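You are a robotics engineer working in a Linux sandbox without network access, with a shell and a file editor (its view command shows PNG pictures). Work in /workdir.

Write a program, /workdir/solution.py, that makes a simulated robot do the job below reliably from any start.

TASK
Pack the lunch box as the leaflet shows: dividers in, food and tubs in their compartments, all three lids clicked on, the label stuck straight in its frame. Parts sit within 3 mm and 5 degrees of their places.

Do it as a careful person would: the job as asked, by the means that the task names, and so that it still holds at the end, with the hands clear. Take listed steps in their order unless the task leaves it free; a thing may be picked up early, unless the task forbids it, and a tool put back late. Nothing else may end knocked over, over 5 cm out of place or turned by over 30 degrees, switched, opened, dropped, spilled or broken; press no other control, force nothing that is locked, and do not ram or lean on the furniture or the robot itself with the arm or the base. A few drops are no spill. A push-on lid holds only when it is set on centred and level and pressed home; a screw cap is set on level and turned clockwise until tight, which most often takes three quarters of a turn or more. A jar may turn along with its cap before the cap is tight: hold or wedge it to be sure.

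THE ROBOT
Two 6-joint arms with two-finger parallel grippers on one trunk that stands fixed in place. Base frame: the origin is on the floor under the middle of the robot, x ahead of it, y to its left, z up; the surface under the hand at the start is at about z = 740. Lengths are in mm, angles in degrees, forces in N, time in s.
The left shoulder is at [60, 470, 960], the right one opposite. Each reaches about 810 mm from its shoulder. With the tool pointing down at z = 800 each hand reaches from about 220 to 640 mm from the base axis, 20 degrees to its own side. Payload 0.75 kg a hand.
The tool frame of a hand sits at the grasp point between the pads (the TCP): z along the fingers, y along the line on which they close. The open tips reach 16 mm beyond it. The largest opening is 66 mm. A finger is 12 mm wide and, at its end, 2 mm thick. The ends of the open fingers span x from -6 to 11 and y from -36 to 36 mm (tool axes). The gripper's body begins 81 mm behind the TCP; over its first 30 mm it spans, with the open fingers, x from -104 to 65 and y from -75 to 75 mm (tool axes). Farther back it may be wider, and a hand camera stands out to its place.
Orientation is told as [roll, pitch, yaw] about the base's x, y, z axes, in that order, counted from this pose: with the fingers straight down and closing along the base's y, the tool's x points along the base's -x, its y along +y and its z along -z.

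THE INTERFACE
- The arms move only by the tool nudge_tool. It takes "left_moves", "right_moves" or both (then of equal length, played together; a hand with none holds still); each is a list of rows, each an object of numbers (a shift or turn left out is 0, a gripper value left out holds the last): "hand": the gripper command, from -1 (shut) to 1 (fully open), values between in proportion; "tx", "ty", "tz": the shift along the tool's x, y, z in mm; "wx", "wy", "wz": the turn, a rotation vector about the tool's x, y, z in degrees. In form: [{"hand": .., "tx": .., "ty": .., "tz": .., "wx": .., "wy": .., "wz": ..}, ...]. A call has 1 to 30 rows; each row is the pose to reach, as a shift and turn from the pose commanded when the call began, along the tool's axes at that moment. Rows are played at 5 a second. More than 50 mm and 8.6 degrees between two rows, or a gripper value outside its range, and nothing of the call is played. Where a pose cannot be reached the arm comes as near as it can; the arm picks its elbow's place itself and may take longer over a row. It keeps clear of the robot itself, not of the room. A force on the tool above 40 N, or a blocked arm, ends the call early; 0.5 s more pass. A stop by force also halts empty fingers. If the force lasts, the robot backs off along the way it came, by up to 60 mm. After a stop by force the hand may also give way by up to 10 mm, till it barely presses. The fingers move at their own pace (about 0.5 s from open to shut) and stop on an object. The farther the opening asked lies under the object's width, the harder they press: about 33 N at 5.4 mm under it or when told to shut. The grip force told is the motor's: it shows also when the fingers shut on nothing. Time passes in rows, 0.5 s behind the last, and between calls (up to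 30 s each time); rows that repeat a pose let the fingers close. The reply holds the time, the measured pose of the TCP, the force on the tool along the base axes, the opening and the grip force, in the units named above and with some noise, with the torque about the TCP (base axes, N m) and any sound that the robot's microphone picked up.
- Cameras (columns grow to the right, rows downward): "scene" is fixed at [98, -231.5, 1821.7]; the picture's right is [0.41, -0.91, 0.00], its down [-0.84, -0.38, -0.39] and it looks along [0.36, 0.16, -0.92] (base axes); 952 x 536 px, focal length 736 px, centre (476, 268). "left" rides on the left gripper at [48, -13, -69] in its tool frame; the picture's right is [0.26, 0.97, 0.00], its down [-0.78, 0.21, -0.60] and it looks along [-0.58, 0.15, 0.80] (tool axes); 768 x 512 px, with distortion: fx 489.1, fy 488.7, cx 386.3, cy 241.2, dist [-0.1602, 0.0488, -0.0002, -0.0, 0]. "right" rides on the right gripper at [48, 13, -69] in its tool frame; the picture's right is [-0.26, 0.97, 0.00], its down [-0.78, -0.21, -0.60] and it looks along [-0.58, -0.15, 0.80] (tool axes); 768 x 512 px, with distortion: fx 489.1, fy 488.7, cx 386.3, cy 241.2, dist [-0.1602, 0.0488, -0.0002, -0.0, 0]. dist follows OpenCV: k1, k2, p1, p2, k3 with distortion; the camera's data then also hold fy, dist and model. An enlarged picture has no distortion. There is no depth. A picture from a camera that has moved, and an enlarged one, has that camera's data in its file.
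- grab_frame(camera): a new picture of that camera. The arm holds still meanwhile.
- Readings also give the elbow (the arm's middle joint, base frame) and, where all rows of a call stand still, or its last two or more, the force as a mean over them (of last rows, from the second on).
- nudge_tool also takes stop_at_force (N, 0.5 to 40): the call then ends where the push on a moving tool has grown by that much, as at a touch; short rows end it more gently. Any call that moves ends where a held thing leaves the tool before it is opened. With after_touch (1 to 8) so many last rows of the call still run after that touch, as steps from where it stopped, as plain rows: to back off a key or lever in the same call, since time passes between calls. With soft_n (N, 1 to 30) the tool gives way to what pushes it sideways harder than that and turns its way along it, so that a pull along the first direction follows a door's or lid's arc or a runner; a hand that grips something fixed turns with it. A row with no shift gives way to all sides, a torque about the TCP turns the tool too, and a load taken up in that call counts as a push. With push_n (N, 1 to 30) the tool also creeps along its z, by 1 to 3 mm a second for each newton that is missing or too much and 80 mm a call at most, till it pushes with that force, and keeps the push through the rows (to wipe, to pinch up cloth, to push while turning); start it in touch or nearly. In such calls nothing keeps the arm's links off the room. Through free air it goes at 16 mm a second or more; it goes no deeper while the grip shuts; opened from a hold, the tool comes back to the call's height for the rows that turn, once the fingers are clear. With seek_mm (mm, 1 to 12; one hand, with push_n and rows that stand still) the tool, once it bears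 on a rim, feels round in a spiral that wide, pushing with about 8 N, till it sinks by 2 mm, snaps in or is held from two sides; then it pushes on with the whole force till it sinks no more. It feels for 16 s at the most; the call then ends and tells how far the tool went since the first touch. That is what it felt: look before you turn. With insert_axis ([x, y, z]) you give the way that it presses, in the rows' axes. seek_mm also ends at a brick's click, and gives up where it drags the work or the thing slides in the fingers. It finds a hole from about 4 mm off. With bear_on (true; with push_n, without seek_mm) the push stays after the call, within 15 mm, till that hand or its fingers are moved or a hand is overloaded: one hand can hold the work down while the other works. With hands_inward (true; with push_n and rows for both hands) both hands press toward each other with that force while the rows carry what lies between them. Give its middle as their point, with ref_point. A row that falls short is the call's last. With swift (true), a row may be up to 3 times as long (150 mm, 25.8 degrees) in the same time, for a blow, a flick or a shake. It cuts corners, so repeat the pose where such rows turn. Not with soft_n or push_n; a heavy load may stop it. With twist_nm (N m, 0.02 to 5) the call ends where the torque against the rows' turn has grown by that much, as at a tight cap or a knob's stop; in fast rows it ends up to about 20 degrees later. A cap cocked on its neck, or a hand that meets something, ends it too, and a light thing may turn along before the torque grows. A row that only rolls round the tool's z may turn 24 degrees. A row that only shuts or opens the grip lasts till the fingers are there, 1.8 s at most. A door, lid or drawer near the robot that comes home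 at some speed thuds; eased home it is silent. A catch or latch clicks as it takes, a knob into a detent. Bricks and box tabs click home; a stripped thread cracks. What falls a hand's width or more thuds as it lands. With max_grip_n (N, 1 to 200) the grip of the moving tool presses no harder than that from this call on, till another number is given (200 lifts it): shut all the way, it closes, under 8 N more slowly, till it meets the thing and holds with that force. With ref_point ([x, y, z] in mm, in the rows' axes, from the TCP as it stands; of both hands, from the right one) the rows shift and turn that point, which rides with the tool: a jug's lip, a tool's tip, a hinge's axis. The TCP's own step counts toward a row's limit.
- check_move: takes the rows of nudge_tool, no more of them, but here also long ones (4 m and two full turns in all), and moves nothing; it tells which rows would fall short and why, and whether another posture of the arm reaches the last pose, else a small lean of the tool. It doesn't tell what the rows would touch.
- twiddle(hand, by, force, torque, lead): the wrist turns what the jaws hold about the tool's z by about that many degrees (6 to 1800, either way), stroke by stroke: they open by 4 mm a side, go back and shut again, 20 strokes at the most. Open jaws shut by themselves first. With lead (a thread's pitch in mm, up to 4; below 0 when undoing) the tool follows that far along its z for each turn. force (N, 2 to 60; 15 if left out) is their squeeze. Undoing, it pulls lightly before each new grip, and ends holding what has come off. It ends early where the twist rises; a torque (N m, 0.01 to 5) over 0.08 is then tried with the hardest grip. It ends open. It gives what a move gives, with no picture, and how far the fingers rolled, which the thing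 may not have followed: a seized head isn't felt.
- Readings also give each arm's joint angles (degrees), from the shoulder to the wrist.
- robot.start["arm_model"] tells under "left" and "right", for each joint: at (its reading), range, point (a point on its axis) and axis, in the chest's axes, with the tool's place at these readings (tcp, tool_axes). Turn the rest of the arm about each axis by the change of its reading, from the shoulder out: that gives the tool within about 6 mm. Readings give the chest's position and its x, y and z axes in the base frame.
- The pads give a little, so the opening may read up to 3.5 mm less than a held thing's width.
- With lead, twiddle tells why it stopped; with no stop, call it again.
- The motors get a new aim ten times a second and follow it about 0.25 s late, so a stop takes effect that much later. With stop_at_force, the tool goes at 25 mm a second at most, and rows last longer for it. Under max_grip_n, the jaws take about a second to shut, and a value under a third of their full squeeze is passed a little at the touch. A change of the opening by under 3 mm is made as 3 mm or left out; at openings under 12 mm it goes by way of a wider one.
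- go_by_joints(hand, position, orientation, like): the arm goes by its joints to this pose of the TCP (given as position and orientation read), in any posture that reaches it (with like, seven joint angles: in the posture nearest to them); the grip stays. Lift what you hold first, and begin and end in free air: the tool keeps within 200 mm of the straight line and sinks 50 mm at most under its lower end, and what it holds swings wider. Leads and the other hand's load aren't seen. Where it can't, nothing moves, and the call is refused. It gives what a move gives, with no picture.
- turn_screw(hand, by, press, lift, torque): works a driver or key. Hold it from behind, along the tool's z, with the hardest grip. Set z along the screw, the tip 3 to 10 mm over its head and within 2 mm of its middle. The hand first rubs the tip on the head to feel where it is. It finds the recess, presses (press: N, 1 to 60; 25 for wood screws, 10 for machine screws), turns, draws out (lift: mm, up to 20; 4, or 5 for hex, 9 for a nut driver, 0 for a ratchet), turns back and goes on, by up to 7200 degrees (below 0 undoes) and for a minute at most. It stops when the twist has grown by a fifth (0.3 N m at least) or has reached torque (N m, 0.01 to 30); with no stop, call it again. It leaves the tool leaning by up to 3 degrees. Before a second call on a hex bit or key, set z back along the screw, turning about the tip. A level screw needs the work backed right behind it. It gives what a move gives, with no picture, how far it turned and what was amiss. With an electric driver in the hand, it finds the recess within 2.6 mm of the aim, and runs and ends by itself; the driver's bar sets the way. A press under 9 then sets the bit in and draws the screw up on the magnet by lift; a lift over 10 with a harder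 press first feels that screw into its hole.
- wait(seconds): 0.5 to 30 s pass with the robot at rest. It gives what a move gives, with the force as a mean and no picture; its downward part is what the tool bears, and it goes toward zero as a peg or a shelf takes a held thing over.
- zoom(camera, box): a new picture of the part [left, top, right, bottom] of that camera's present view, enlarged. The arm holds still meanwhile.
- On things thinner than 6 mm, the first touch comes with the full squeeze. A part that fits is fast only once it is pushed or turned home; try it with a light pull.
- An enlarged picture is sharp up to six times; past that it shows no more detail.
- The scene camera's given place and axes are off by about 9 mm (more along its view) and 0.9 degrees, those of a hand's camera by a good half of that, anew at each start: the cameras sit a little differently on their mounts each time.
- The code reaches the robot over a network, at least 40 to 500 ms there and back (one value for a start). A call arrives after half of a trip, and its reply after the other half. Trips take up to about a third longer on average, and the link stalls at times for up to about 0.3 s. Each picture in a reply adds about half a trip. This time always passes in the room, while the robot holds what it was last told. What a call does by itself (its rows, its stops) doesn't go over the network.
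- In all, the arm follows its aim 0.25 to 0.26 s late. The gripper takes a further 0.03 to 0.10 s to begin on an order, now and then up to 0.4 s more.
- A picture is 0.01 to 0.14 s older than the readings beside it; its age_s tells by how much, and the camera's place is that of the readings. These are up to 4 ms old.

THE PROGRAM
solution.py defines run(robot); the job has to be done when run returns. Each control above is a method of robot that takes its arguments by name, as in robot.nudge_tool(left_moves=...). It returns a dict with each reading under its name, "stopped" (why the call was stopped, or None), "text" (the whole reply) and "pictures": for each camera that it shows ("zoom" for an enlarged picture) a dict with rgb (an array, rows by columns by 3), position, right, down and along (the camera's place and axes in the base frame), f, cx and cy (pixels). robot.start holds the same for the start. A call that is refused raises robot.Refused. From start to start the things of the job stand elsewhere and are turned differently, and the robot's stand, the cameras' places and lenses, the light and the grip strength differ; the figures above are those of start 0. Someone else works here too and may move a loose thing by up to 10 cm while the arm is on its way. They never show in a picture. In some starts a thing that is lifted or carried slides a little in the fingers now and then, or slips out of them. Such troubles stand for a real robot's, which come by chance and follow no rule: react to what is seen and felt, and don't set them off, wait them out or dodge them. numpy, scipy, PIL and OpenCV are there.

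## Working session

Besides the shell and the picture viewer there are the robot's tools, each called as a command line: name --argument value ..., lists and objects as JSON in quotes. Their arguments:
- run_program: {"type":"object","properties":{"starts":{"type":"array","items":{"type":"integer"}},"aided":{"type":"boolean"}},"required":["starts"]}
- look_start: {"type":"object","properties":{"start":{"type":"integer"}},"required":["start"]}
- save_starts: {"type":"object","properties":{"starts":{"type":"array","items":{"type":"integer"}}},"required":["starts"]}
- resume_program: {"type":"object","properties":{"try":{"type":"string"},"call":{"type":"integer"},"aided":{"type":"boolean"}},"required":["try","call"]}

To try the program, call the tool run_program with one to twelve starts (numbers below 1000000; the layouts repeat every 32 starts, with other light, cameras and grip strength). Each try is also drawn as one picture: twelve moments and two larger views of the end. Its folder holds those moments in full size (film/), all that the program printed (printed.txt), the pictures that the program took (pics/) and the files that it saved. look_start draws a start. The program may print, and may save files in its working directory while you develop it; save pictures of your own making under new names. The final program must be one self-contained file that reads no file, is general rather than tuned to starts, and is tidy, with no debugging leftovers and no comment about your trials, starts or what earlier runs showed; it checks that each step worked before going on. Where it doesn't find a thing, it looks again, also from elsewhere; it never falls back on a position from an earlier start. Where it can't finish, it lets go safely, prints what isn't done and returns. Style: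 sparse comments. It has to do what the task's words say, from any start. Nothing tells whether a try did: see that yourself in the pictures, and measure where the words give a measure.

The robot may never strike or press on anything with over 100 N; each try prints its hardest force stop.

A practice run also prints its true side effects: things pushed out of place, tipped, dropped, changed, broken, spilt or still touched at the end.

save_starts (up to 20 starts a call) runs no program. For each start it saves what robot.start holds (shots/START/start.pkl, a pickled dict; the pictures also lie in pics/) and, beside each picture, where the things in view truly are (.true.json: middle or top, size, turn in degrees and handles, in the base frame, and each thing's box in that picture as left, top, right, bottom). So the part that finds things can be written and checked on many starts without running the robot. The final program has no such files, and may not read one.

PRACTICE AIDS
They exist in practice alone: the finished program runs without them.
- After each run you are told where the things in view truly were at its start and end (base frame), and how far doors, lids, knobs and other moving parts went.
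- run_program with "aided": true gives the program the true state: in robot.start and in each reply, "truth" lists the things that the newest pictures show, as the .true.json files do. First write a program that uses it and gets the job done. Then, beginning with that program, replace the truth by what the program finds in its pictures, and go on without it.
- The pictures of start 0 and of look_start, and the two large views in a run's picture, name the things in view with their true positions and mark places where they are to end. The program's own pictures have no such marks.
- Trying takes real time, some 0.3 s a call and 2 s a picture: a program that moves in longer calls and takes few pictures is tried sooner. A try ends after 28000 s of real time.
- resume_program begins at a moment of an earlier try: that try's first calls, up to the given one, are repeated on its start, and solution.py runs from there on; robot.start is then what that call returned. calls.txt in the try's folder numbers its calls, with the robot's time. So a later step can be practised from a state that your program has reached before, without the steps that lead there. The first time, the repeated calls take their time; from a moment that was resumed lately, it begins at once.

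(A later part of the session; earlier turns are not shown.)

```bash
cd /workdir && cat src/60_cell.py
```

```text
# ---------------------------------------------------------------- seeing and moving

# Where to look first: the middle and half size of a part of the table, counted from the box.
ZONES = [((235, 0), (115, 250), (LONG, SHORT)), ((-40, 365), (150, 195), (CROQUETTE, RIB, BITE, ROLL)),
         ((195, 210), (225, 135), (SAUCE, RADISH, TUB_LID)), ((215, 445), (205, 125), (SAUCE, RADISH, TUB_LID)),
         ((85, -295), (200, 120), (LABEL, BIG_LID))]
CARRY = TABLE + 64
FLOORS = {LONG: 6.0, SHORT: 6.0, CROQUETTE: FLOOR, RIB: FLOOR, BITE: FLOOR, ROLL: FLOOR, LABEL: 75.5}


class Cell:
    """The robot with its calibrated cameras, and what it knows of the things."""

    def __init__(self, robot, things):
        self.robot, self.things = robot, things
        self.right, self.left = self.arms = [Arm(robot, "right"), Arm(robot, "left")]
        self.scene_pose = told_pose(robot.start["pictures"]["scene"])
        self.scene_white = np.ones(3)
        self.wide = View(robot.start["pictures"]["scene"], self.scene_pose)
        self.home = self.tray = None
        self.box = Thing(LUNCH_BOX)
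        self.fixtures, self.leaflet = [], []

    def of_kind(self, *kinds):
        return [thing for thing in self.things if thing.kind in kinds]

    def solids(self, *without):
        solids = self.fixtures + [PLATFORM]
        if self.box.kind is CLOSED_BOX:
            solids += [solid_of(CLOSED_BOX, self.box.pose)]
            solids += [Solid(self.box.pose * Pose([x, 0, CLOSED_BOX.height]), 7, 38, 16) for x in HANDLES]
        elif self.box.pose:
            solids += walls(self.box.pose, *BOX, 3)
        if self.tray:
            solids += walls(self.tray, *TRAY, 5)
        return solids + [solid_of(thing.kind, thing.pose) for thing in self.things if thing.pose and thing not in without]

    def route(self, arm, start, end, points, load):
        """A way by the joints that keeps these points of the tool clear of everything."""
        solids = self.solids(load) + [Solid(standing(0, 0, 0), 2000, 2000, TABLE)]
        if self.box.pose:
            solids.append(solid_of(LUNCH_BOX, self.box.pose))
        needed = clearance([arm.forward(start), arm.forward(end)], points, solids, 22.0).min() - 2
        for lift in (0, 1.5, 3, 5, 8, 12, 18, 26):
            path = arm.arc(start, end, lift)
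            between = [(p + q) / 2 for p, q in zip([start] + path, path)]
            if clearance([arm.forward(q) for q in path + between], points, solids).min() >= needed:
                break
        return path

    def aloft(self, arm, q, points, level):
        """The posture above q in which these points of the tool clear a level, drawn in as far as that takes."""
        pose = arm.forward(q)
        rise = level - pose(points)[:, 2].min()
        if rise < 3:
            return q
        inward = unit((arm.shoulder - pose.p) * [1, 1, 0])
        for back in range(0, 200, 3):
            high = arm.joints(pose.up(rise).shifted(inward * back), q, 2, 1)
            if high is not None:
                return high
        raise Failed("the %s hand can't rise" % arm.side)

    def upright(self, arm, start, via, end):
        """A straight way between two postures, by way of a third if that lies off it."""
        a, b, c = (arm.forward(q) for q in (start, via, end))
        if norm(np.cross(b.p - a.p, unit(c.p - a.p))) < 1:
            return arm.line(c, 95, start)
        return arm.line(b, 95, start) + arm.line(c, 95, via)

    def travel(self, arm, goal, load=None, held=None, gap=None, level=CARRY):
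        """Rises, goes by the joints and comes down on a pose or posture; held is the load's pose in tool axes."""
        end = arm.joints(goal, None, 1, 1) if isinstance(goal, Pose) else goal
        if end is None:
            raise OutOfReach(arm)
        points = hand_points(round(max(arm.gap, arm.width, gap or 0)))
        if load:
            points = np.vstack([points, held(surface(load.kind))])
        (clear, first), (ready, last) = ((self.aloft(arm, q, points, CARRY), self.aloft(arm, q, points, level))
                                         for q in (arm.q, end))
        rise, way = self.upright(arm, arm.q, clear, first), self.route(arm, first, last, points, load)
        far = [q for q in way if norm(arm.forward(q).p - arm.forward(last).p) > 110]
        done = True
        # Rows are relative, so a long way ends well off its aim unless its last part starts from new readings.
        if len(far) > 4 and goal is not end:
            done = arm.track(rise + self.route(arm, first, far[-1], points, load), gap)
            dbg("      way", arm.forward(far[-1]).to(arm.pose))
            rise, way = [], self.route(arm, arm.q, last, points, load)
        descent = self.upright(arm, last, ready, end) if last is not end else []
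        if not (done and arm.track(rise + way + descent, gap)) or norm(arm.pose.p - arm.forward(end).p) > 30:
            raise Mishap("the %s hand was stopped on its way" % arm.side)
        dbg("      came", arm.forward(end).to(arm.pose)) if goal is not end else 0

    def box_area(self):
        return (self.box.pose.p, 105 + 35 * np.abs(self.box.pose.R[:2, 0])) if self.box.pose else BOX_AREA

    def park(self, arm, *area):
        """Takes an arm to a near rest in which it leaves an area, or else the box, in the scene camera's sight."""
        arm.offset, points = arm.calibrated, spread(*(area or self.box_area()))
        posture = min(RESTS, key=lambda q: self.covering(arm, q, points) + np.abs(q - arm.q)[:2] @ [1e-4, 3e-4] + 0.02 * (q[1] > 0))
        for _ in range(3):
            if np.abs(arm.q - posture).max() < 4:
                return
            try:
                self.travel(arm, posture, level=CARRY + 15)
            except Mishap as mishap:
                dbg("   mishap", mishap)
                continue

    def masked(self, view, own=None):
        for arm in self.arms:
            for part in arm_parts(arm, arm.q)[:4 if arm is own else None]:
                view.hide(part, 5 if own else 4 * view.pixels_per_mm(part[0]))
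        if not own:
            dark = cv2.morphologyEx(np.uint8(view.rgb.max(2) < 0.62 * view.brightness), cv2.MORPH_CLOSE, np.ones((11, 11)))
            view.hidden &= cv2.dilate(dark, np.ones((7, 7))) > 0
        return view

    def covering(self, arm, q, points):
        """The share of these points that the arm would hide from the scene camera."""
        view = copy.copy(self.wide)
        view.pose, view.hidden = self.scene_pose, np.zeros(view.grey.shape, bool)
        for part in arm_parts(arm, q):
            view.hide(part, 2)
        return 1 - view.shows(points).mean()

    def scene(self, centre=None, half=None):
        """The scene camera's view, enlarged round a place if one is given; arms at rest make way for that."""
        if centre is not None:
            for arm in self.arms:
                if np.abs(RESTS - arm.q).max(1).min() < 4:
                    self.park(arm, centre, half)
            uv = np.clip(self.wide.project(spread(centre, half), self.scene_pose), 0, self.wide.size)
            if np.ptp(uv, axis=0).min() > 20:
                reply = self.robot.zoom(camera="scene", box=[int(v) for v in np.r_[uv.min(0), uv.max(0)]])
                view = View(reply["pictures"]["zoom"], self.scene_pose, self.scene_white)
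                return self.masked(view)
        self.wide = View(self.robot.grab_frame(camera="scene")["pictures"]["scene"], self.scene_pose, self.scene_white)
        return self.masked(self.wide)

    def glance(self, arm):
        picture = arm.picture()
        return self.masked(View(picture, arm.pose * arm.mount, arm.white), arm)

    def trimmed_glance(self, arm, *covers):
        """A glance, after which the arm's offsets suit its present posture by what it sees of the rim and the dividers."""
        view = self.glance(arm)
        blocked, start = view.hidden.copy(), view.pose
        for points in covers:
            view.hide(points, 10)
        red, grey = (cv2.GaussianBlur(image, (0, 0), 1.0) for image in
                     (vividness(view.rgb, 1, view.brightness) / 0.3, view.grey / (0.08 * view.brightness)))
        marks = [(grey, rim_outline(self.box.pose, start.p))]
        for thing in self.things:
            if thing.slotted:
                edges = silhouette(thing.kind.hull, thing.pose.inv()(start.p), 3.0)
                marks.append((red, placed(thing.pose, edges[:, edges[0, :, 2] > 30])))
            elif thing.box:
                view.hide(thing.pose(thing.kind.hull), 8)
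        parts = [(view, image, 0.25, lambda y, outline=outline: placed(start * (arm.forward(arm.q + y) * arm.mount).inv(), outline))
                 for image, outline in marks]
        sigma = np.array([0.12, 0.1, 0.12, 0.25, 0.25, 0.25])
        x, _, hits, in_sight = fit_edges(parts, sigma, (20, 10, 5, 3), slack=2.0)
        dbg("   trim", arm.pose.to(arm.forward(arm.q + x)), hits, in_sight)
        if hits > max(25, 0.25 * in_sight) and norm(x / sigma) < 7:
            arm.offset = arm.offset + x
        view.pose, view.hidden = arm.pose * arm.mount, blocked
        return view

    def scene_on_box(self, box):
        """Where the scene camera is if the box stands as given, or None."""
        close = self.scene(box.p, 160).ridges(5, box.p, 0.15)
        rim, sigma = placed(box, RIM_LINE), [9, 9, 16, 0.5, 0.5, 0.7]
        close.pose = best_shifts(close, close.grey, rim, 48, 3.0)[0]
        pose, _, hits, in_sight = fit_camera(close, close.grey, rim, 0.01, (12, 6, 3, 2, 2), sigma)
        dbg("   scene", self.scene_pose.to(pose), hits, in_sight)
        return pose if hits > 0.8 * max(in_sight, 200) else None

    def calibrate(self):
        for shift, part in ((0, 1), (0, 0.6), (-130, 0.6), (130, 0.6), (0, 1)):
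            for arm in self.arms:
                self.park(arm, BOX_AREA[0] + [0, shift, 0], part * BOX_AREA[1])
            box = find_box(self.scene())
            before = box and self.scene_on_box(box)
            if not before:
                continue
            self.scene_white = table_tint(self.wide, box)
            self.box.put(box)
            calibration, agreed = Calibration(self.arms, box), True
            for arm in self.arms:
                agreed = calibration.run(arm) and agreed
                self.park(arm)
            dbg("calibration", calibration.x, np.linalg.norm(calibration.errors(calibration.x), axis=1), calibration.apply(calibration.x), [a.play for a in self.arms])
            after = self.scene_on_box(box)
            rim = box(RIM[0])
            if agreed and after and np.abs((before.inv()(rim) - after.inv()(rim))[:, :2]).max() < 1.5:
                self.box.put(calibration.box)
                self.home = calibration.box.p
                self.scene_pose = calibration.box * box.inv() * after
                return
        raise Failed("the cameras couldn't be calibrated on the box")

    def taken(self, kind, pose, by):
        """Whether another thing is known to stand there."""
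        others = [thing for thing in self.things
                  if thing.pose and thing is not by and not thing.slotted and abs(thing.pose.p[2] - pose.p[2]) < 15]
        return any(Solid(thing.pose, *thing.kind.half, 100, thing.kind.corner).distance(pose.p + 20 * UP)
                   < max(10, kind.half[1] / 3) for thing in others)

    def sight(self, view, thing, candidates):
        """The first of a search's candidates that is free and fits the thing's outline, or None."""
        for score, pose in candidates[:8]:
            pose = score > 0.22 and not self.taken(thing.look, pose, thing) and thing.look.traced(view, pose)
            if pose:
                return pose
        return None

    def resight(self, view, thing, reach, turn):
        """Corrects the pose of a thing that stands about where it did. Returns whether it is seen."""
        pose = self.sight(view, thing, search(view, thing.look, thing.pose.p, reach, thing.pose.p[2], thing.pose.yaw, turn, True))
        if pose:
            thing.put(Pose(pose.p, thing.pose.R) if thing.kind.round or not turn else pose, thing.box)
        return bool(pose)

    def resight_box(self, view, reach, turn, enough=0.78):
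        """The same for the box, which is known by thin bright lines and more likely than not stands where it did."""
        kind, before = self.box.kind, self.box.pose
        view = view.ridges(5, before.p, 0.15 * (kind is LUNCH_BOX))
        guesses = [before] + [pose for _, pose in search(view, kind, before.p, reach, TABLE, before.yaw, turn)[:3]]
        fits = [fit_pose(kind, guess, [view], reach=2.5) for guess in guesses]
        pose, fitting, visible = max(fits, key=lambda fit: fit[1] * (fit[2] > 0.2) - norm(fit[0].p - before.p) / (20 * reach))
        dbg("      sight box", pose.p, "%.1f score 1 fit %.2f vis %.2f" % (pose.yaw, fitting, visible), truth_of("cream"))
        if fitting > 0.78 and visible > 0.2:
            self.box.put(standing(*pose.p[:2], TABLE, pose.yaw))
        return fitting > enough and visible > 0.2

    def box_view(self):
        return self.scene(*self.box_area())

    def track_box(self):
        """A close view of the box; finds it anew if it has been moved."""
        for attempt in range(4):
            view = self.box_view()
            if self.resight_box(view, 12, 4):
                return view
            for arm in self.arms * (attempt == 1):
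                self.park(arm)
            self.resight_box(self.scene(self.box.pose.p, 260), 130, 50)
        raise Failed("the box isn't to be found")

    @property
    def overhead(self):
        """Whether the scene camera looks down steeply enough to measure by."""
        return unit(self.scene_pose.p - self.home)[2] > 0.89

    def inside_view(self):
        """Tracks the box and returns a view into it from above."""
        view = self.track_box()
        for _ in range(0 if self.overhead else 2):
            above = self.overlook(self.box.pose.p, 395, self.box.pose.yaw)
            seen = above and sight_rim(above, self.box.pose, 24, 1.5)
            dbg("   above", above and seen and above.pose.to(seen[0]))
            if seen:
                above.pose = seen[0]
                return above
        return view

    def floor_at(self, p):
        for pose, half in ((self.box.pose, BOX), (self.tray, TRAY)):
            if pose and (np.abs(pose.inv()(p))[:2] < half[:2]).all():
                return TABLE + FLOOR
        return TABLE

    def seek(self, view, thing, centre, half):
        """Looks for a lost thing in a view. Returns whether it is found."""
        kind, yaw = thing.kind, thing.last.yaw if thing.last else -90
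        floor = TABLE + FLOORS.get(kind, 0.0) * (kind in (LONG, SHORT, LABEL))
        if kind is BIG_LID and norm(centre[:2] - self.box.pose.p[:2]) < 130:
            floor = TABLE + BOX[2] - 2.5
        pose = self.sight(view, thing, search(view, kind, centre, half, floor, yaw))
        if not pose:
            return False
        sight = pose(UP * kind.level) - view.pose.p
        pose = pose.shifted(sight * (max(floor, self.floor_at(pose.p)) - floor) / sight[2])
        inside = (np.abs(self.box.pose.inv()(pose.p))[:2] < BOX[:2]).all()
        thing.put(pose, self.box if inside else None)
        return True

    def overlook(self, centre, distance=320, yaw=None):
        """A hand camera's view of a place from above, or None. What lies along yaw shows between the fingers."""
        target, points = np.r_[centre[:2], TABLE], hand_points(OPENING)
        for lean, arm in itertools.product((0, 8, 16, 28, 42), sorted(self.arms, key=lambda arm: norm(arm.shoulder - target))):
            outward = bearing(target - arm.shoulder)
            R = rz(outward + (wrap(yaw - outward, 180) if yaw is not None else 0)) @ ry(-lean) @ rz(-90) @ DOWNWARD
            tool = Pose(target, R) * Pose([-arm.mount.p[1], 0, -distance]) * arm.mount.inv()
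            if reach_cost(arm, tool, 0) and clearance([tool], points, self.solids() + self.leaflet)[0] > 25:
                try:
                    self.travel(arm, tool, gap=OPENING)
                    return self.glance(arm)
                except Mishap:
                    return None
                finally:
                    self.park(arm)
        return None

    def lookouts(self, thing):
        """Views of where a thing was last seen and of where its kind is laid out, each with its rectangle of the table."""
        areas = [(thing.last.p[:2], np.array([130, 130]))] if thing.last else []
        areas += [(self.home[:2] + shift, np.add(half, 60)) for shift, half, kinds in ZONES if thing.kind in kinds]
        by_scene = ((self.scene(centre, half + thing.kind.half[0]), centre, half) for centre, half in areas)
        by_hand = ((self.overlook(centre + half * corner), centre + half * corner, 0.7 * half)
                   for centre, half in areas for corner in [(0, 0), *itertools.product((-0.45, 0.45), repeat=2)])
        return itertools.chain(*(by_scene, by_hand)[::1 if self.overhead else -1])

    def find(self, thing):
        for arm in self.arms:
            self.park(arm)
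        if not any(view and self.seek(view, thing, centre, half) for view, centre, half in self.lookouts(thing)):
            raise Failed("the %s isn't to be found" % thing.kind.name)

    def find_lost(self):
        for thing in self.things:
            if not thing.pose:
                self.find(thing)

    def update(self, thing):
        """Makes sure of where a loose thing and its neighbours stand."""
        centre = thing.pose.p
        view = not self.overhead and self.overlook(centre, 320, None if thing.kind.round else thing.pose.yaw) or self.scene(centre, 130)
        for other in self.things:
            if other.pose and not other.box and norm((other.pose.p - centre)[:2]) < 110:
                if other.shown(view) > 0.9 and not self.resight(view, other, 6 if self.overhead else 14, 4):
                    other.lose()
        self.find_lost()

    def survey(self):
        for shift, half, kinds in ZONES:
            centre, half = self.home[:2] + shift, np.array(half, float)
            view = self.scene(centre, half + 25)
            for kind in kinds:
                missing = [thing for thing in self.of_kind(kind) if not thing.pose]
                candidates = missing and search(view, kind, centre, half, TABLE + FLOORS.get(kind, 0.0), -90,
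                                                30 if isinstance(kind, Divider) else 90)
                for thing in missing:
                    thing.put(self.sight(view, thing, candidates))
        self.furnish()
        self.find_lost()
        self.furnish()

    def furnish(self):
        """Places the tray, the rack, the leaflet and the dispenser by the things that they hold."""
        food = [thing.pose.p[:2] for thing in self.of_kind(CROQUETTE, RIB, BITE, ROLL) if thing.pose]
        if len(food) > 4:
            centre, size, angle = cv2.minAreaRect(np.float32(food))
            self.tray = standing(*centre, TABLE, angle + 90 * (size[0] < size[1]))
        dividers = [thing.pose for thing in self.of_kind(LONG, SHORT) if thing.pose]
        dividers = dividers or [standing(*self.home[:2] + ZONES[0][0], TABLE, -90)]
        middle, back = np.mean([pose.p for pose in dividers], 0), max(pose.p[0] for pose in dividers) + 60
        self.fixtures = [Solid(standing(*middle[:2], TABLE, dividers[0].yaw), 72, 50, 17)]
        self.leaflet = [Solid(Pose([back, middle[1], TABLE], ry(15)) * Pose([50, 0, 0]), 50, 270, 320)]
        label = self.of_kind(LABEL)[0]
        if label.pose:
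            if label.pose.R[0, 1] < 0:
                label.put(label.pose * Pose(R=rz(180)))
            self.fixtures.append(Solid(label.pose * Pose([0, 53, TABLE - label.pose.p[2]]), 59, 55, 75))


def spread(centre, half):
    """Points all over a rectangle of the table, on it and as high as the box."""
    return block(*(np.linspace(-h, h, 13) for h in np.broadcast_to(half, 2)), (0, 60)) + np.r_[centre[:2], TABLE]


def surface(kind):
    """Points on a thing's surface."""
    if len(kind.hull) > 8:
        return kind.hull[::2]
    return block(*(np.linspace(-h, h, int(h / 8) + 2) for h in kind.half), (0, kind.height))
```

```bash
cd /workdir && cat src/10_core.py src/20_arm.py
```

```text
"""Packs the lunch box: dividers, food, tubs, three lids and the label."""
import copy
import functools
import itertools

import cv2
import numpy as np
from scipy.ndimage import gaussian_filter1d, map_coordinates, maximum_filter1d

TABLE = 740.0
UP = np.array([0.0, 0.0, 1.0])
DOWNWARD = np.diag([-1.0, 1.0, -1.0])


class Failed(Exception):
    pass


class Stuck(Failed):
    """No hand gets at a thing."""


class Mishap(Failed):
    """A step went wrong in a way that a new look and a new try may mend."""


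class OutOfReach(Mishap):
    def __init__(self, arm):
        super().__init__("the %s hand can't reach its place" % arm.side)


def unit(v):
    v = np.asarray(v, float)
    return v / (np.linalg.norm(v, axis=-1, keepdims=True) + 1e-12)


def norm(v):
    return float(np.linalg.norm(v))


def wrap(angle, period=360.0):
    return (angle + period / 2) % period - period / 2


def rot(vector):
    """Rotation matrix of a rotation vector in degrees."""
    return cv2.Rodrigues(np.radians(np.asarray(vector, float)))[0]


def rotvec(R):
    sine = np.array([R[2, 1] - R[1, 2], R[0, 2] - R[2, 0], R[1, 0] - R[0, 1]]) / 2
    angle = np.arctan2(norm(sine), (np.trace(R) - 1) / 2)
    if angle > 3.0:
        return np.degrees(cv2.Rodrigues(np.ascontiguousarray(R))[0].ravel())
    return np.degrees(angle) * unit(sine)


def rx(angle):
    return rot([angle, 0, 0])


def ry(angle):
    return rot([0, angle, 0])


def rz(angle):
    return rot([0, 0, angle])


def bearing(v):
    return float(np.degrees(np.arctan2(v[1], v[0])))


def heading(angle):
    return np.array([np.cos(np.radians(angle)), np.sin(np.radians(angle)), 0.0])


class Pose:
    def __init__(self, p=(0, 0, 0), R=np.eye(3)):
        self.p, self.R = np.array(p, float), np.array(R, float)

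    def __mul__(self, other):
        return Pose(self.p + self.R @ other.p, self.R @ other.R)

    def __call__(self, points):
        return np.asarray(points, float) @ self.R.T + self.p

    def inv(self):
        return Pose(-self.R.T @ self.p, self.R.T)

    def shifted(self, shift):
        return Pose(self.p + shift, self.R)

    def up(self, height):
        return self.shifted(UP * height)

    def nudged(self, x):
        """Shifted by x[:3] and turned about its own origin by x[3:], in the outer axes."""
        return Pose(self.p + x[:3], rot(x[3:6]) @ self.R)

    def to(self, other):
        return np.r_[other.p - self.p, rotvec(other.R @ self.R.T)]

    def toward(self, other, part):
        return self.nudged(self.to(other) * part)

    @property
    def yaw(self):
        return bearing(self.R[:, 0])

    @property
    def tilt(self):
        return float(np.degrees(np.arccos(np.clip(self.R[2, 2], -1, 1))))


def standing(x, y, z, yaw=0.0):
    return Pose([x, y, z], rz(yaw))


def solve(residual, x, sigma, mean=None, scale=None, rounds=4):
    """Gauss-Newton with a Gaussian prior and, given a scale, Cauchy weights. Returns x and the data's information."""
    x = np.array(x, float)
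    mean = np.zeros(len(x)) if mean is None else mean
    prior = 1 / np.asarray(sigma, float) ** 2
    for _ in range(rounds):
        r = residual(x)
        J = np.column_stack([(residual(x + step) - r) / 0.01 for step in 0.01 * np.eye(len(x))])
        dx = np.zeros(len(x))
        for _ in range(1 if scale is None else 4):
            w = np.ones(len(r)) if scale is None else 1 / (1 + ((r + J @ dx) / scale) ** 2)
            info = J.T @ (J * w[:, None])
            dx = -np.linalg.solve(info + np.diag(prior), J.T @ (w * r) + prior * (x - mean))
        x += dx
        if np.abs(dx).max() < 0.02:
            break
    return x, info


# ---------------------------------------------------------------- pictures

def told_pose(picture):
    u, _, vt = np.linalg.svd(np.array([picture["right"], picture["down"], picture["along"]], float).T)
    return Pose(picture["position"], u @ vt)


class View:
    """A picture with the calibrated pose of its camera."""

    def __init__(self, picture, pose, white=(1, 1, 1)):
        self.pose, self.white = pose, np.array(white, float)
        rgb = picture["rgb"].astype(np.float32) / np.float32(white)
        # A clipped channel is no darker than the others.
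        self.rgb = rgb + np.clip((picture["rgb"] - np.float32(244)) / 8, 0, 1) * (rgb.max(2, keepdims=True) - rgb)
        self.f = np.array([picture["f"], picture.get("fy", picture["f"])], float)
        self.centre = np.array([picture["cx"], picture["cy"]], float)
        self.dist = np.array(picture.get("dist", np.zeros(5)), float)
        self.size = np.array(self.rgb.shape[1::-1])
        self.grey = self.rgb.mean(2)
        self.hidden = np.zeros(self.grey.shape, bool)
        self.brightness = self.table_brightness()

    def table_brightness(self):
        rgb = self.rgb[::4, ::4].reshape(-1, 3)
        level = rgb.mean(1)
        plain = (np.ptp(rgb, axis=1) < 0.15 * level) & (level > 0.5 * np.percentile(level, 85))
        return float(np.percentile(level[plain], 40)) if plain.sum() > 50 else float(np.percentile(level, 70))

    def hide(self, points, margin=3):
        """Marks what a convex body covers."""
        ahead = (points - self.pose.p) @ self.pose.R[:, 2] > 5
        if ahead.sum() > 2:
            hull = cv2.convexHull(np.int32(np.clip(np.round(self.project(points[ahead])), -9000, 9000)))
            cv2.fillConvexPoly(self.hidden.view(np.uint8), hull, 1)
            cv2.polylines(self.hidden.view(np.uint8), [hull], True, 1, int(2 * margin) + 1)

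    def warp(self, r2):
        return 1 + r2 * (self.dist[0] + r2 * (self.dist[1] + r2 * self.dist[4]))

    def project(self, points, pose=None):
        pose = pose or self.pose
        local = (np.asarray(points, float) - pose.p) @ pose.R
        xy = local[..., :2] / np.maximum(local[..., 2:], 1.0)
        return xy * self.warp(np.minimum((xy ** 2).sum(-1, keepdims=True), 2.0)) * self.f + self.centre

    def rays(self, uv):
        seen = xy = (np.asarray(uv, float) - self.centre) / self.f
        for _ in range(10):
            xy = seen / self.warp((xy ** 2).sum(-1, keepdims=True))
        return unit(np.concatenate([xy, np.ones_like(xy[..., :1])], -1) @ self.pose.R.T)

    def on_level(self, uv, z):
        rays = self.rays(uv)
        return self.pose.p + rays * (z - self.pose.p[2]) / np.minimum(rays[..., 2:], -0.05)

    def sample(self, image, uv, outside=np.nan):
        return map_coordinates(image, [uv[..., 1], uv[..., 0]], order=1, cval=outside)

    def shows(self, points, margin=3):
        uv = self.project(points)
        inside = ((uv >= margin) & (uv < self.size - 1 - margin)).all(-1)
        col, row = np.moveaxis(np.clip(np.round(uv), 0, self.size - 1).astype(int), -1, 0)
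        return inside & ~self.hidden[row, col]

    def pixels_per_mm(self, point):
        return self.f[0] / max((point - self.pose.p) @ self.pose.R[:, 2], 20.0)

    def ridges(self, width, point, rest=0.0):
        """A copy that shows what is brighter than its ground and, near a point, narrower than this, and a share of the rest."""
        view, size = copy.copy(self), 2 * int(width * self.pixels_per_mm(point) / 2) + 1
        smooth = cv2.GaussianBlur(self.rgb, (0, 0), 0.8) + 10
        ground = cv2.morphologyEx(smooth, cv2.MORPH_OPEN, cv2.getStructuringElement(cv2.MORPH_ELLIPSE, (size, size)))
        view.rgb, view.brightness = np.log(smooth / ground) + rest * np.log(ground), 0.3
        view.grey = view.rgb.mean(2)
        return view

    def flat(self, image, centre, half, z, step):
        """The image as seen from above on the level z; rows run along x, columns along y."""
        xs, ys = (c + np.arange(-h, h + step / 2, step) for c, h in zip(centre, np.broadcast_to(half, 2)))
        grid = np.stack(np.broadcast_arrays(xs[:, None], ys[None], z), -1)
        blur = step * self.pixels_per_mm(grid[len(xs) // 2, len(ys) // 2]) / 2.5
        if blur > 0.6:
            image = cv2.GaussianBlur(image, (0, 0), blur)
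        top = cv2.remap(image, self.project(grid).astype(np.float32), None, cv2.INTER_LINEAR,
                        borderMode=cv2.BORDER_REPLICATE)
        return top, self.shows(grid, 1), grid

    def edges(self, image, outline, reach, least, pose=None):
        """Where the image falls, going outward, within reach pixels of each point of an outline."""
        points, outward, along = outline
        uv = self.project(points, pose)
        tangent = unit(self.project(points + 0.3 * along, pose) - uv)
        normal = tangent[:, ::-1] * [1, -1]
        normal *= np.where(((self.project(points + 0.3 * outward, pose) - uv) * normal).sum(1) < 0, -1, 1)[:, None]
        offsets = np.arange(-reach - 3, reach + 3.01, 0.5)
        line = uv[:, None] + offsets[None, :, None] * normal[:, None]
        profile = self.sample(image, line)
        unseen = np.isnan(profile) | (self.sample(self.hidden.view(np.uint8), line, 1) > 0)
        fall = -2 * gaussian_filter1d(np.nan_to_num(profile), 1.5, axis=1, order=1)
        unseen = maximum_filter1d(unseen, 11, axis=1)
        fall[unseen] = 0
        peak = (fall > np.roll(fall, 1, 1)) & (fall >= np.roll(fall, -1, 1)) & (np.abs(offsets) <= reach)
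        best = np.clip((fall * peak * (1 - 0.5 * (offsets / (reach + 1)) ** 2)).argmax(1), 1, len(offsets) - 2)
        k = np.arange(len(best))
        a, b, c = fall[k, best - 1], fall[k, best], fall[k, best + 1]
        found = peak[k, best] & (b > least) & (a > 0) & (c > 0)
        offset = offsets[best] + np.clip(0.25 * (a - c) / np.minimum(a - 2 * b + c, -1e-9), -0.5, 0.5)
        return found, uv + offset[:, None] * normal, normal, ~unseen[:, len(offsets) // 2]


def segment(start, end, outward, step):
    start, end = np.array(start, float), np.array(end, float)
    n = max(2, int(norm(end - start) / step) + 1)
    return np.stack([np.linspace(start, end, n), np.tile(outward, (n, 1)), np.tile(unit(end - start), (n, 1))])


def joined(parts):
    return np.concatenate(list(parts), 1)


def rectangle(a, b, z, corner, step):
    return joined([segment([corner - a, s * b, z], [a - corner, s * b, z], [0, s, 0], step) for s in (1, -1)]
                  + [segment([s * a, corner - b, z], [s * a, b - corner, z], [s, 0, 0], step) for s in (1, -1)])


def frame_marks(a, b, z, corner=2, step=2):
    """Both edges of a bright line round a rectangle."""
    inner = rectangle(a - 2.4, b - 2.4, z, corner, step)
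    inner[1] *= -1
    return joined([rectangle(a, b, z, corner, step), inner])


def circle(radius, z, n=60):
    outward = np.array([heading(a) for a in np.arange(n) * 360 / n])
    return np.stack([outward * radius + UP * z, outward, np.cross(UP, outward)])


def placed(pose, outline):
    return np.stack([pose(outline[0]), outline[1] @ pose.R.T, outline[2] @ pose.R.T])


def fit_edges(parts, sigma, reaches, x=None, slack=0.6):
    """Fits parameters so that outlines meet the edges in pictures.

    Each part is (view, image, least step, outline as a function of the parameters). Returns the parameters,
    their information, how many points lie on an edge and how many are in sight.
    """
    x = np.zeros(len(sigma)) if x is None else x
    info, hits, in_sight = np.zeros((len(x), len(x))), 0, 0
    for reach in reaches:
        marks = [view.edges(image, outline(x), reach, least) for view, image, least, outline in parts]
        scale = max(slack, reach / 5)

        def residual(y):
            return np.concatenate([((part[0].project(part[3](y)[0][ok]) - uv[ok]) * normal[ok]).sum(1)
                                   for part, (ok, uv, normal, _) in zip(parts, marks)]) / scale

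        in_sight = sum(int(mark[3].sum()) for mark in marks)
        if sum(mark[0].sum() for mark in marks) < 4:
            return x, 0 * info, 0, in_sight
        x, info = solve(residual, x, sigma, scale=1.0, rounds=2)
        hits = int((np.abs(residual(x)) < 2).sum())
    return x, info, hits, in_sight


# ---------------------------------------------------------------- arms

JOINTS = [0, 1, 3, 4, 5, 6]
# Half the play that friction leaves between a joint and its command, in degrees.
PLAY = np.array([0.27, 0.7, 0.48, 0.08, 0.18, 0.38])
# The share of it that a joint has to be led by while the others move too.
LEAD = np.array([0.9, 1.0, 0.72, 1.0, 1.0, 1.0])
# The joints' stiffness in N m a degree.
STIFFNESS = np.array([0.75, 4.6, 4.0, 0.4, 0.65, 0.3])
# Where an arm may wait, swung outward: drawn in, or with the elbow out too.
RESTS = np.array([[swing, -25.0, 113, 0, 92, 0] for swing in range(-15, -116, -10)]
                 + [[swing, 15.0, 85, 0, 80, 0] for swing in range(-55, -116, -10)])
OPENING = 66.0


class Arm:
    """One arm. Poses are true ones unless called told; joint angles are as read."""

    def __init__(self, robot, side):
        self.robot, self.side = robot, side
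        model = robot.start["arm_model"][side]
        points = np.array(model["point"], float)
        self.sense = 1 if model["axis"][0][2] > 0 else -1
        self.shoulder = points[1] + np.round(robot.start["chest position"])
        self.upper, self.fore = norm(points[3] - points[1]), norm(points[5] - points[3])
        self.hand = norm(model["tcp"] - points[5])
        elbow = points[3] - points[1]
        self.crook = np.degrees(np.arctan2(elbow @ heading(self.sense * model["at"][0]), elbow[2])) - model["at"][1]
        self.limits = np.array(model["range"], float)[JOINTS]
        self.offset = self.calibrated = np.zeros(6)
        self.base = Pose()
        self.snaps = 0
        self.read(robot.start)
        self.command = self.sent = self.q.copy()
        self.told_mount = self.told(self.q).inv() * told_pose(robot.start["pictures"][side])
        self.mount = self.told_mount
        self.play = PLAY.copy()
        self.white = np.ones(3)
        self.gap = OPENING

    def told(self, q):
        swing = rz(self.sense * q[0])
        fore = swing @ ry(q[1] + q[2])
        R = fore @ rz(self.sense * q[3]) @ ry(q[4]) @ rz(self.sense * q[5])
        upper = swing @ ry(q[1] + self.crook)
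        return Pose(self.shoulder + self.upper * upper[:, 2] + self.fore * fore[:, 2] + self.hand * R[:, 2], R)

    def told_joints(self, pose, near):
        """The joint angles nearest to near, and by how far the wrist stays inside the arm's reach."""
        wrist = pose.p - self.hand * pose.R[:, 2] - self.shoulder
        span = norm(wrist)
        spare = self.upper + self.fore - span
        span = np.clip(span, 50, self.upper + self.fore - 0.01)
        lift = np.degrees(np.arccos((self.upper ** 2 + span ** 2 - self.fore ** 2) / (2 * self.upper * span)))
        bend = np.degrees(np.arccos((span ** 2 - self.upper ** 2 - self.fore ** 2) / (2 * self.upper * self.fore)))
        swing = bearing(wrist)
        shoulder = np.degrees(np.arctan2(norm(wrist[:2]), wrist[2])) - lift - self.crook
        elbow = bend + self.crook
        M = (rz(swing) @ ry(shoulder + elbow)).T @ pose.R
        options = []
        for s in (1, -1):
            roll = bearing(s * M[:2, 2])
            pitch = s * np.degrees(np.arccos(np.clip(M[2, 2], -1, 1)))
            spin = bearing(((rz(roll) @ ry(pitch)).T @ M)[:, 0])
            options.append(np.array([self.sense * swing, shoulder, elbow, self.sense * roll, pitch, self.sense * spin]))
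        return min(options, key=lambda q: abs(wrap(q[3] - near[3]))), spare

    def forward(self, q):
        return self.base * self.told(q + self.offset)

    def joints(self, pose, near=None, spare=8.0, margin=4.0):
        """Joint angles for a pose, or None where it is out of reach."""
        q, left = self.told_joints(self.base.inv() * pose, np.zeros(6) if near is None else near)
        q = q - self.offset
        inside = (q > self.limits[:, 0] + margin) & (q < self.limits[:, 1] - margin)
        return q if left >= spare and inside.all() else None

    def read(self, reply):
        roll, pitch, yaw = reply[self.side + "_orientation"]
        pose = Pose(reply[self.side + "_position"], rz(yaw) @ ry(pitch) @ rx(roll) @ DOWNWARD)
        angles = np.array(reply[self.side + "_joint angles"], float)[JOINTS]
        self.q = self.told_joints(pose, angles)[0] if abs(angles[4]) > 8 else angles
        self.width = reply[self.side + "_width"]
        self.force = np.array(reply[self.side + "_ft_force"], float)
        self.snaps += "snap" in str(reply.get("heard"))
        self.reply = reply

    @property
    def pose(self):
        return self.forward(self.q)

    def play_at(self, q):
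        """The shoulder's friction grows with its load."""
        wrist = self.upper * np.sin(np.radians(q[1] + self.crook)) + self.fore * np.sin(np.radians(q[1] + q[2]))
        return self.play * [1, 0.2 + 0.8 * abs(wrist) / 450, 1, 1, 1, 1]

    def send(self, commands, gap=None, **options):
        """Plays joint commands as rows. Returns whether all were played."""
        if gap is not None:
            self.gap = gap
        steps, last = [], self.command
        for command in commands:
            change = self.told(last).to(self.told(command))
            n = int(max(norm(change[:3]) / 45, norm(change[3:]) / 8)) + 1
            steps += [last + (command - last) * k / n for k in range(1, n + 1)]
            last = command
        over = next((k for k, q in enumerate(steps) if q[4] * self.command[4] < 0), None)
        if over is None:
            return self.play_rows(steps, gap, options)
        bent = [k for k, q in enumerate(steps) if abs(q[4]) > 8]
        before = max([k for k in bent if k < over], default=-1)
        after = min([k for k in bent if k >= over], default=len(steps) - 1)
        return (self.play_rows(steps[:before + 1], gap, options) and self.flip_wrist(steps[before + 1:after + 1])
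                and self.send(steps[after + 1:], gap, **options))

    def flip_wrist(self, steps):
        """Passes the stretched wrist, where rows don't say which way it shall bend."""
        q, pose = steps[-1], self.told(steps[-1])
        M = pose.R @ DOWNWARD
        angles = np.degrees([np.arctan2(M[2, 1], M[2, 2]), -np.arcsin(M[2, 0]), np.arctan2(M[1, 0], M[0, 0])])
        try:
            self.read(self.robot.go_by_joints(hand=self.side, position=pose.p.tolist(), orientation=angles.tolist(),
                                              like=np.insert(q, 2, 0.0).tolist()))
        except self.robot.Refused:
            self.play_rows(steps, None, {})
        done = not self.reply["stopped"] and np.abs(self.q - q).max() < 20
        self.command = q.copy() if done else self.q.copy()
        return done

    def play_rows(self, steps, gap, options):
        for first in range(0, len(steps), 30):
            base, rows = self.told(self.command).inv(), []
            for command in steps[first:first + 30]:
                step = base * self.told(command)
                row = dict(zip(("tx", "ty", "tz", "wx", "wy", "wz"), map(float, np.r_[step.p, rotvec(step.R)])))
                rows.append(row if gap is None else dict(row, hand=float(np.clip(2 * gap / OPENING - 1, -1, 1))))
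            reply = self.robot.nudge_tool(**{self.side + "_moves": rows}, **options)
            self.read(reply)
            if reply["stopped"] or "out of reach" in reply["text"]:
                self.command = self.q.copy()
                return False
            self.command = self.sent = steps[first:first + 30][-1].copy()
        return True

    def track(self, path, gap=None, free=True, **options):
        """Follows joint angles, leading each joint by its play. In free air the lead is checked against the readings."""
        lead, last, commands = self.command - self.q, self.q, []
        lead = np.clip(lead, -self.play_at(last), self.play_at(last))
        for q in path:
            lead = lead + (np.sign(q - last) * LEAD * self.play_at(q) - lead) * np.minimum(1, np.abs(q - last) / 0.06)
            commands.append(q + lead)
            last = q
        start = self.q
        done = self.send(commands, gap, **options)
        if done and free:
            play, lag = self.play_at(self.q), self.command - self.q
            sliding = (np.abs(self.q - start) > 0.1) & (np.abs(lead) > 0.9 * LEAD * play)
            self.command = self.q + np.where(sliding, (lag + lead) / 2, np.clip(lag, -1.2 * play, 1.2 * play))
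        return done

    def line(self, goal, speed=120.0, near=None):
        """Joint angles along a straight line, from here or from the posture near, easing in and out."""
        path, near = [], self.q if near is None else near
        start = self.forward(near)
        change = start.to(goal)
        for part in eased(max(norm(change[:3]) / speed, norm(change[3:]) / (speed / 4))):
            near = self.joints(start.nudged(change * part), near, 0.5 if part > 0.999 else -3.0, 0.0)
            if near is None:
                raise OutOfReach(self)
            path.append(near)
        return path

    def go(self, *goals, speed=120.0, gap=None, **options):
        path = []
        for goal in goals:
            path += self.line(goal, speed, path[-1] if path else None)
        return self.track(path, gap, **options)

    def arc(self, start, end, lift=0.0):
        """Joint angles along a way by the joints, on which the shoulder lifts by some degrees."""
        seconds = max(norm(self.forward(start).p - self.forward(end).p) / 200, np.abs(end - start).max() / 38, lift / 8)
        hump = lift * np.array([0, -1, 0, 0, 1, 0])
        return [start + (end - start) * part + hump * np.sin(np.pi * min(part, 1)) ** 0.6 for part in eased(seconds)]

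    def swing(self, q, gap=None):
        return self.track(self.arc(self.q, q), gap)

    def settle(self, goal, within=0.8, point=(0, 0, 0), height=1.2, turn=0.8, patience=10):
        """Corrects in free air until a point of the tool is where the goal has it; the demands ease with each try.

        Joints that have arrived are left in the middle of their play, where they keep still.
        """
        target = self.joints(goal, self.q, 0.5, 0.0)
        if target is None:
            raise OutOfReach(self)
        stuck = np.zeros(6)
        for k in range(patience + 9):
            start, play, at = self.q, self.play_at(self.q), self.pose(point)
            error, slack = goal(point) - at, 1 + 0.07 * k + 0.2 * max(0, k - patience)
            if max(norm(error[:2]) / within, abs(error[2]) / height, norm(self.pose.to(goal)[3:]) / turn) <= slack:
                return
            J = np.column_stack([(self.forward(start + step)(point) - at) / 0.01 for step in 0.01 * np.eye(6)])
            miss = target - start
            miss[3:] *= np.abs(miss[3:]) > 0.6 * turn
            rest = error - J @ miss
            miss[:3] += np.linalg.solve(J[:, :3].T @ J[:, :3] + 2 * np.eye(3), J[:, :3].T @ rest)
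            effect = np.linalg.norm(J * np.array([1 / within, 1 / within, 1 / height])[:, None], axis=0)
            sense = np.sign(miss) * (np.abs(miss) * np.maximum(effect, 1 / turn) > 0.4)
            lead = np.maximum(sense * (self.command - start) + 0.25 * play * (stuck == sense), 0.6 * play)
            if not self.send([start + 0.8 * miss * np.abs(sense) + sense * np.minimum(lead, 2.2 * play)]):
                raise Mishap("the %s hand was stopped" % self.side)
            stuck = sense * (sense * (self.q - start) < 0.3 * np.abs(miss))

    def rest(self, goal, within, point, height, turn, patience):
        """Settles and lets the joints go slack, unless that keeps moving the tool off again."""
        for attempt in range(4):
            self.settle(goal, within, point, height, turn, patience)
            before = self.pose(point)
            if attempt < 3:
                self.relax()
            error = goal(point) - self.pose(point)
            if norm(self.pose(point) - before) < 1 or max(norm(error[:2]) / within, abs(error[2]) / height) < 1.5:
                return

    def pressing(self, q, point, force):
        """The command under which a point of the tool, held up in the posture q, pushes straight down with this force."""
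        lever = np.array([self.forward(q)(point)[2] - self.forward(q + step)(point)[2] for step in 0.01 * np.eye(6)])
        lever = np.degrees(lever / 0.01) / 1000
        return q + force * lever / STIFFNESS + self.play_at(q) * np.clip(lever / 0.03, -1, 1)

    def feel_play(self):
        """Measures the joints' play by moving them to and fro."""
        home, lags = self.command.copy(), []
        for sense in (1, -1, 1):
            goal = home + sense * 2.0 * np.array([1, -1, 1, 1, -1, 1])
            self.send([self.command + (goal - self.command) * part for part in np.linspace(0.1, 1, 10)])
            lags.append(self.command - self.q)
        first = (lags[0] + lags[2]) / 2
        felt = np.abs(first - lags[1]) / 2 / (self.play_at(self.q) / self.play)
        self.play = np.clip((felt + PLAY) / 2, 0.6 * PLAY, 1.3 * PLAY)
        self.command = self.command - (first + lags[1]) / 2

    def set_gap(self, gap, force=200.0, slack=True):
        """Opens or shuts the fingers. Unless its joints go slack first, the arm creeps on toward its command."""
        if slack:
            self.relax()
        self.send([self.command], gap, max_grip_n=force)
        return self.width

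    def relax(self):
        self.send([self.q.copy()])

    def picture(self):
        picture = self.robot.grab_frame(camera=self.side)["pictures"][self.side]
        if abs(self.q[4]) > 8:
            self.q = self.told_joints(told_pose(picture) * self.told_mount.inv(), self.q)[0]
        return picture


def eased(seconds):
    """Parts of a way, one a row, for a move that would take this long at its top speed."""
    if seconds <= 0.2:
        return np.array([1.0]) if seconds < 0.05 else np.array([0.7, 1.0])
    ramp = [0.3, 0.65] if seconds > 0.6 else [0.5]
    tail = [0.7, 0.42, 0.2, 0.07] if seconds > 0.6 else [0.5, 0.15]
    steps = np.array(ramp + [1.0] * max(0, int(np.ceil(5 * seconds - sum(ramp) - sum(tail)))) + tail)
    return np.cumsum(steps) / steps.sum()
```

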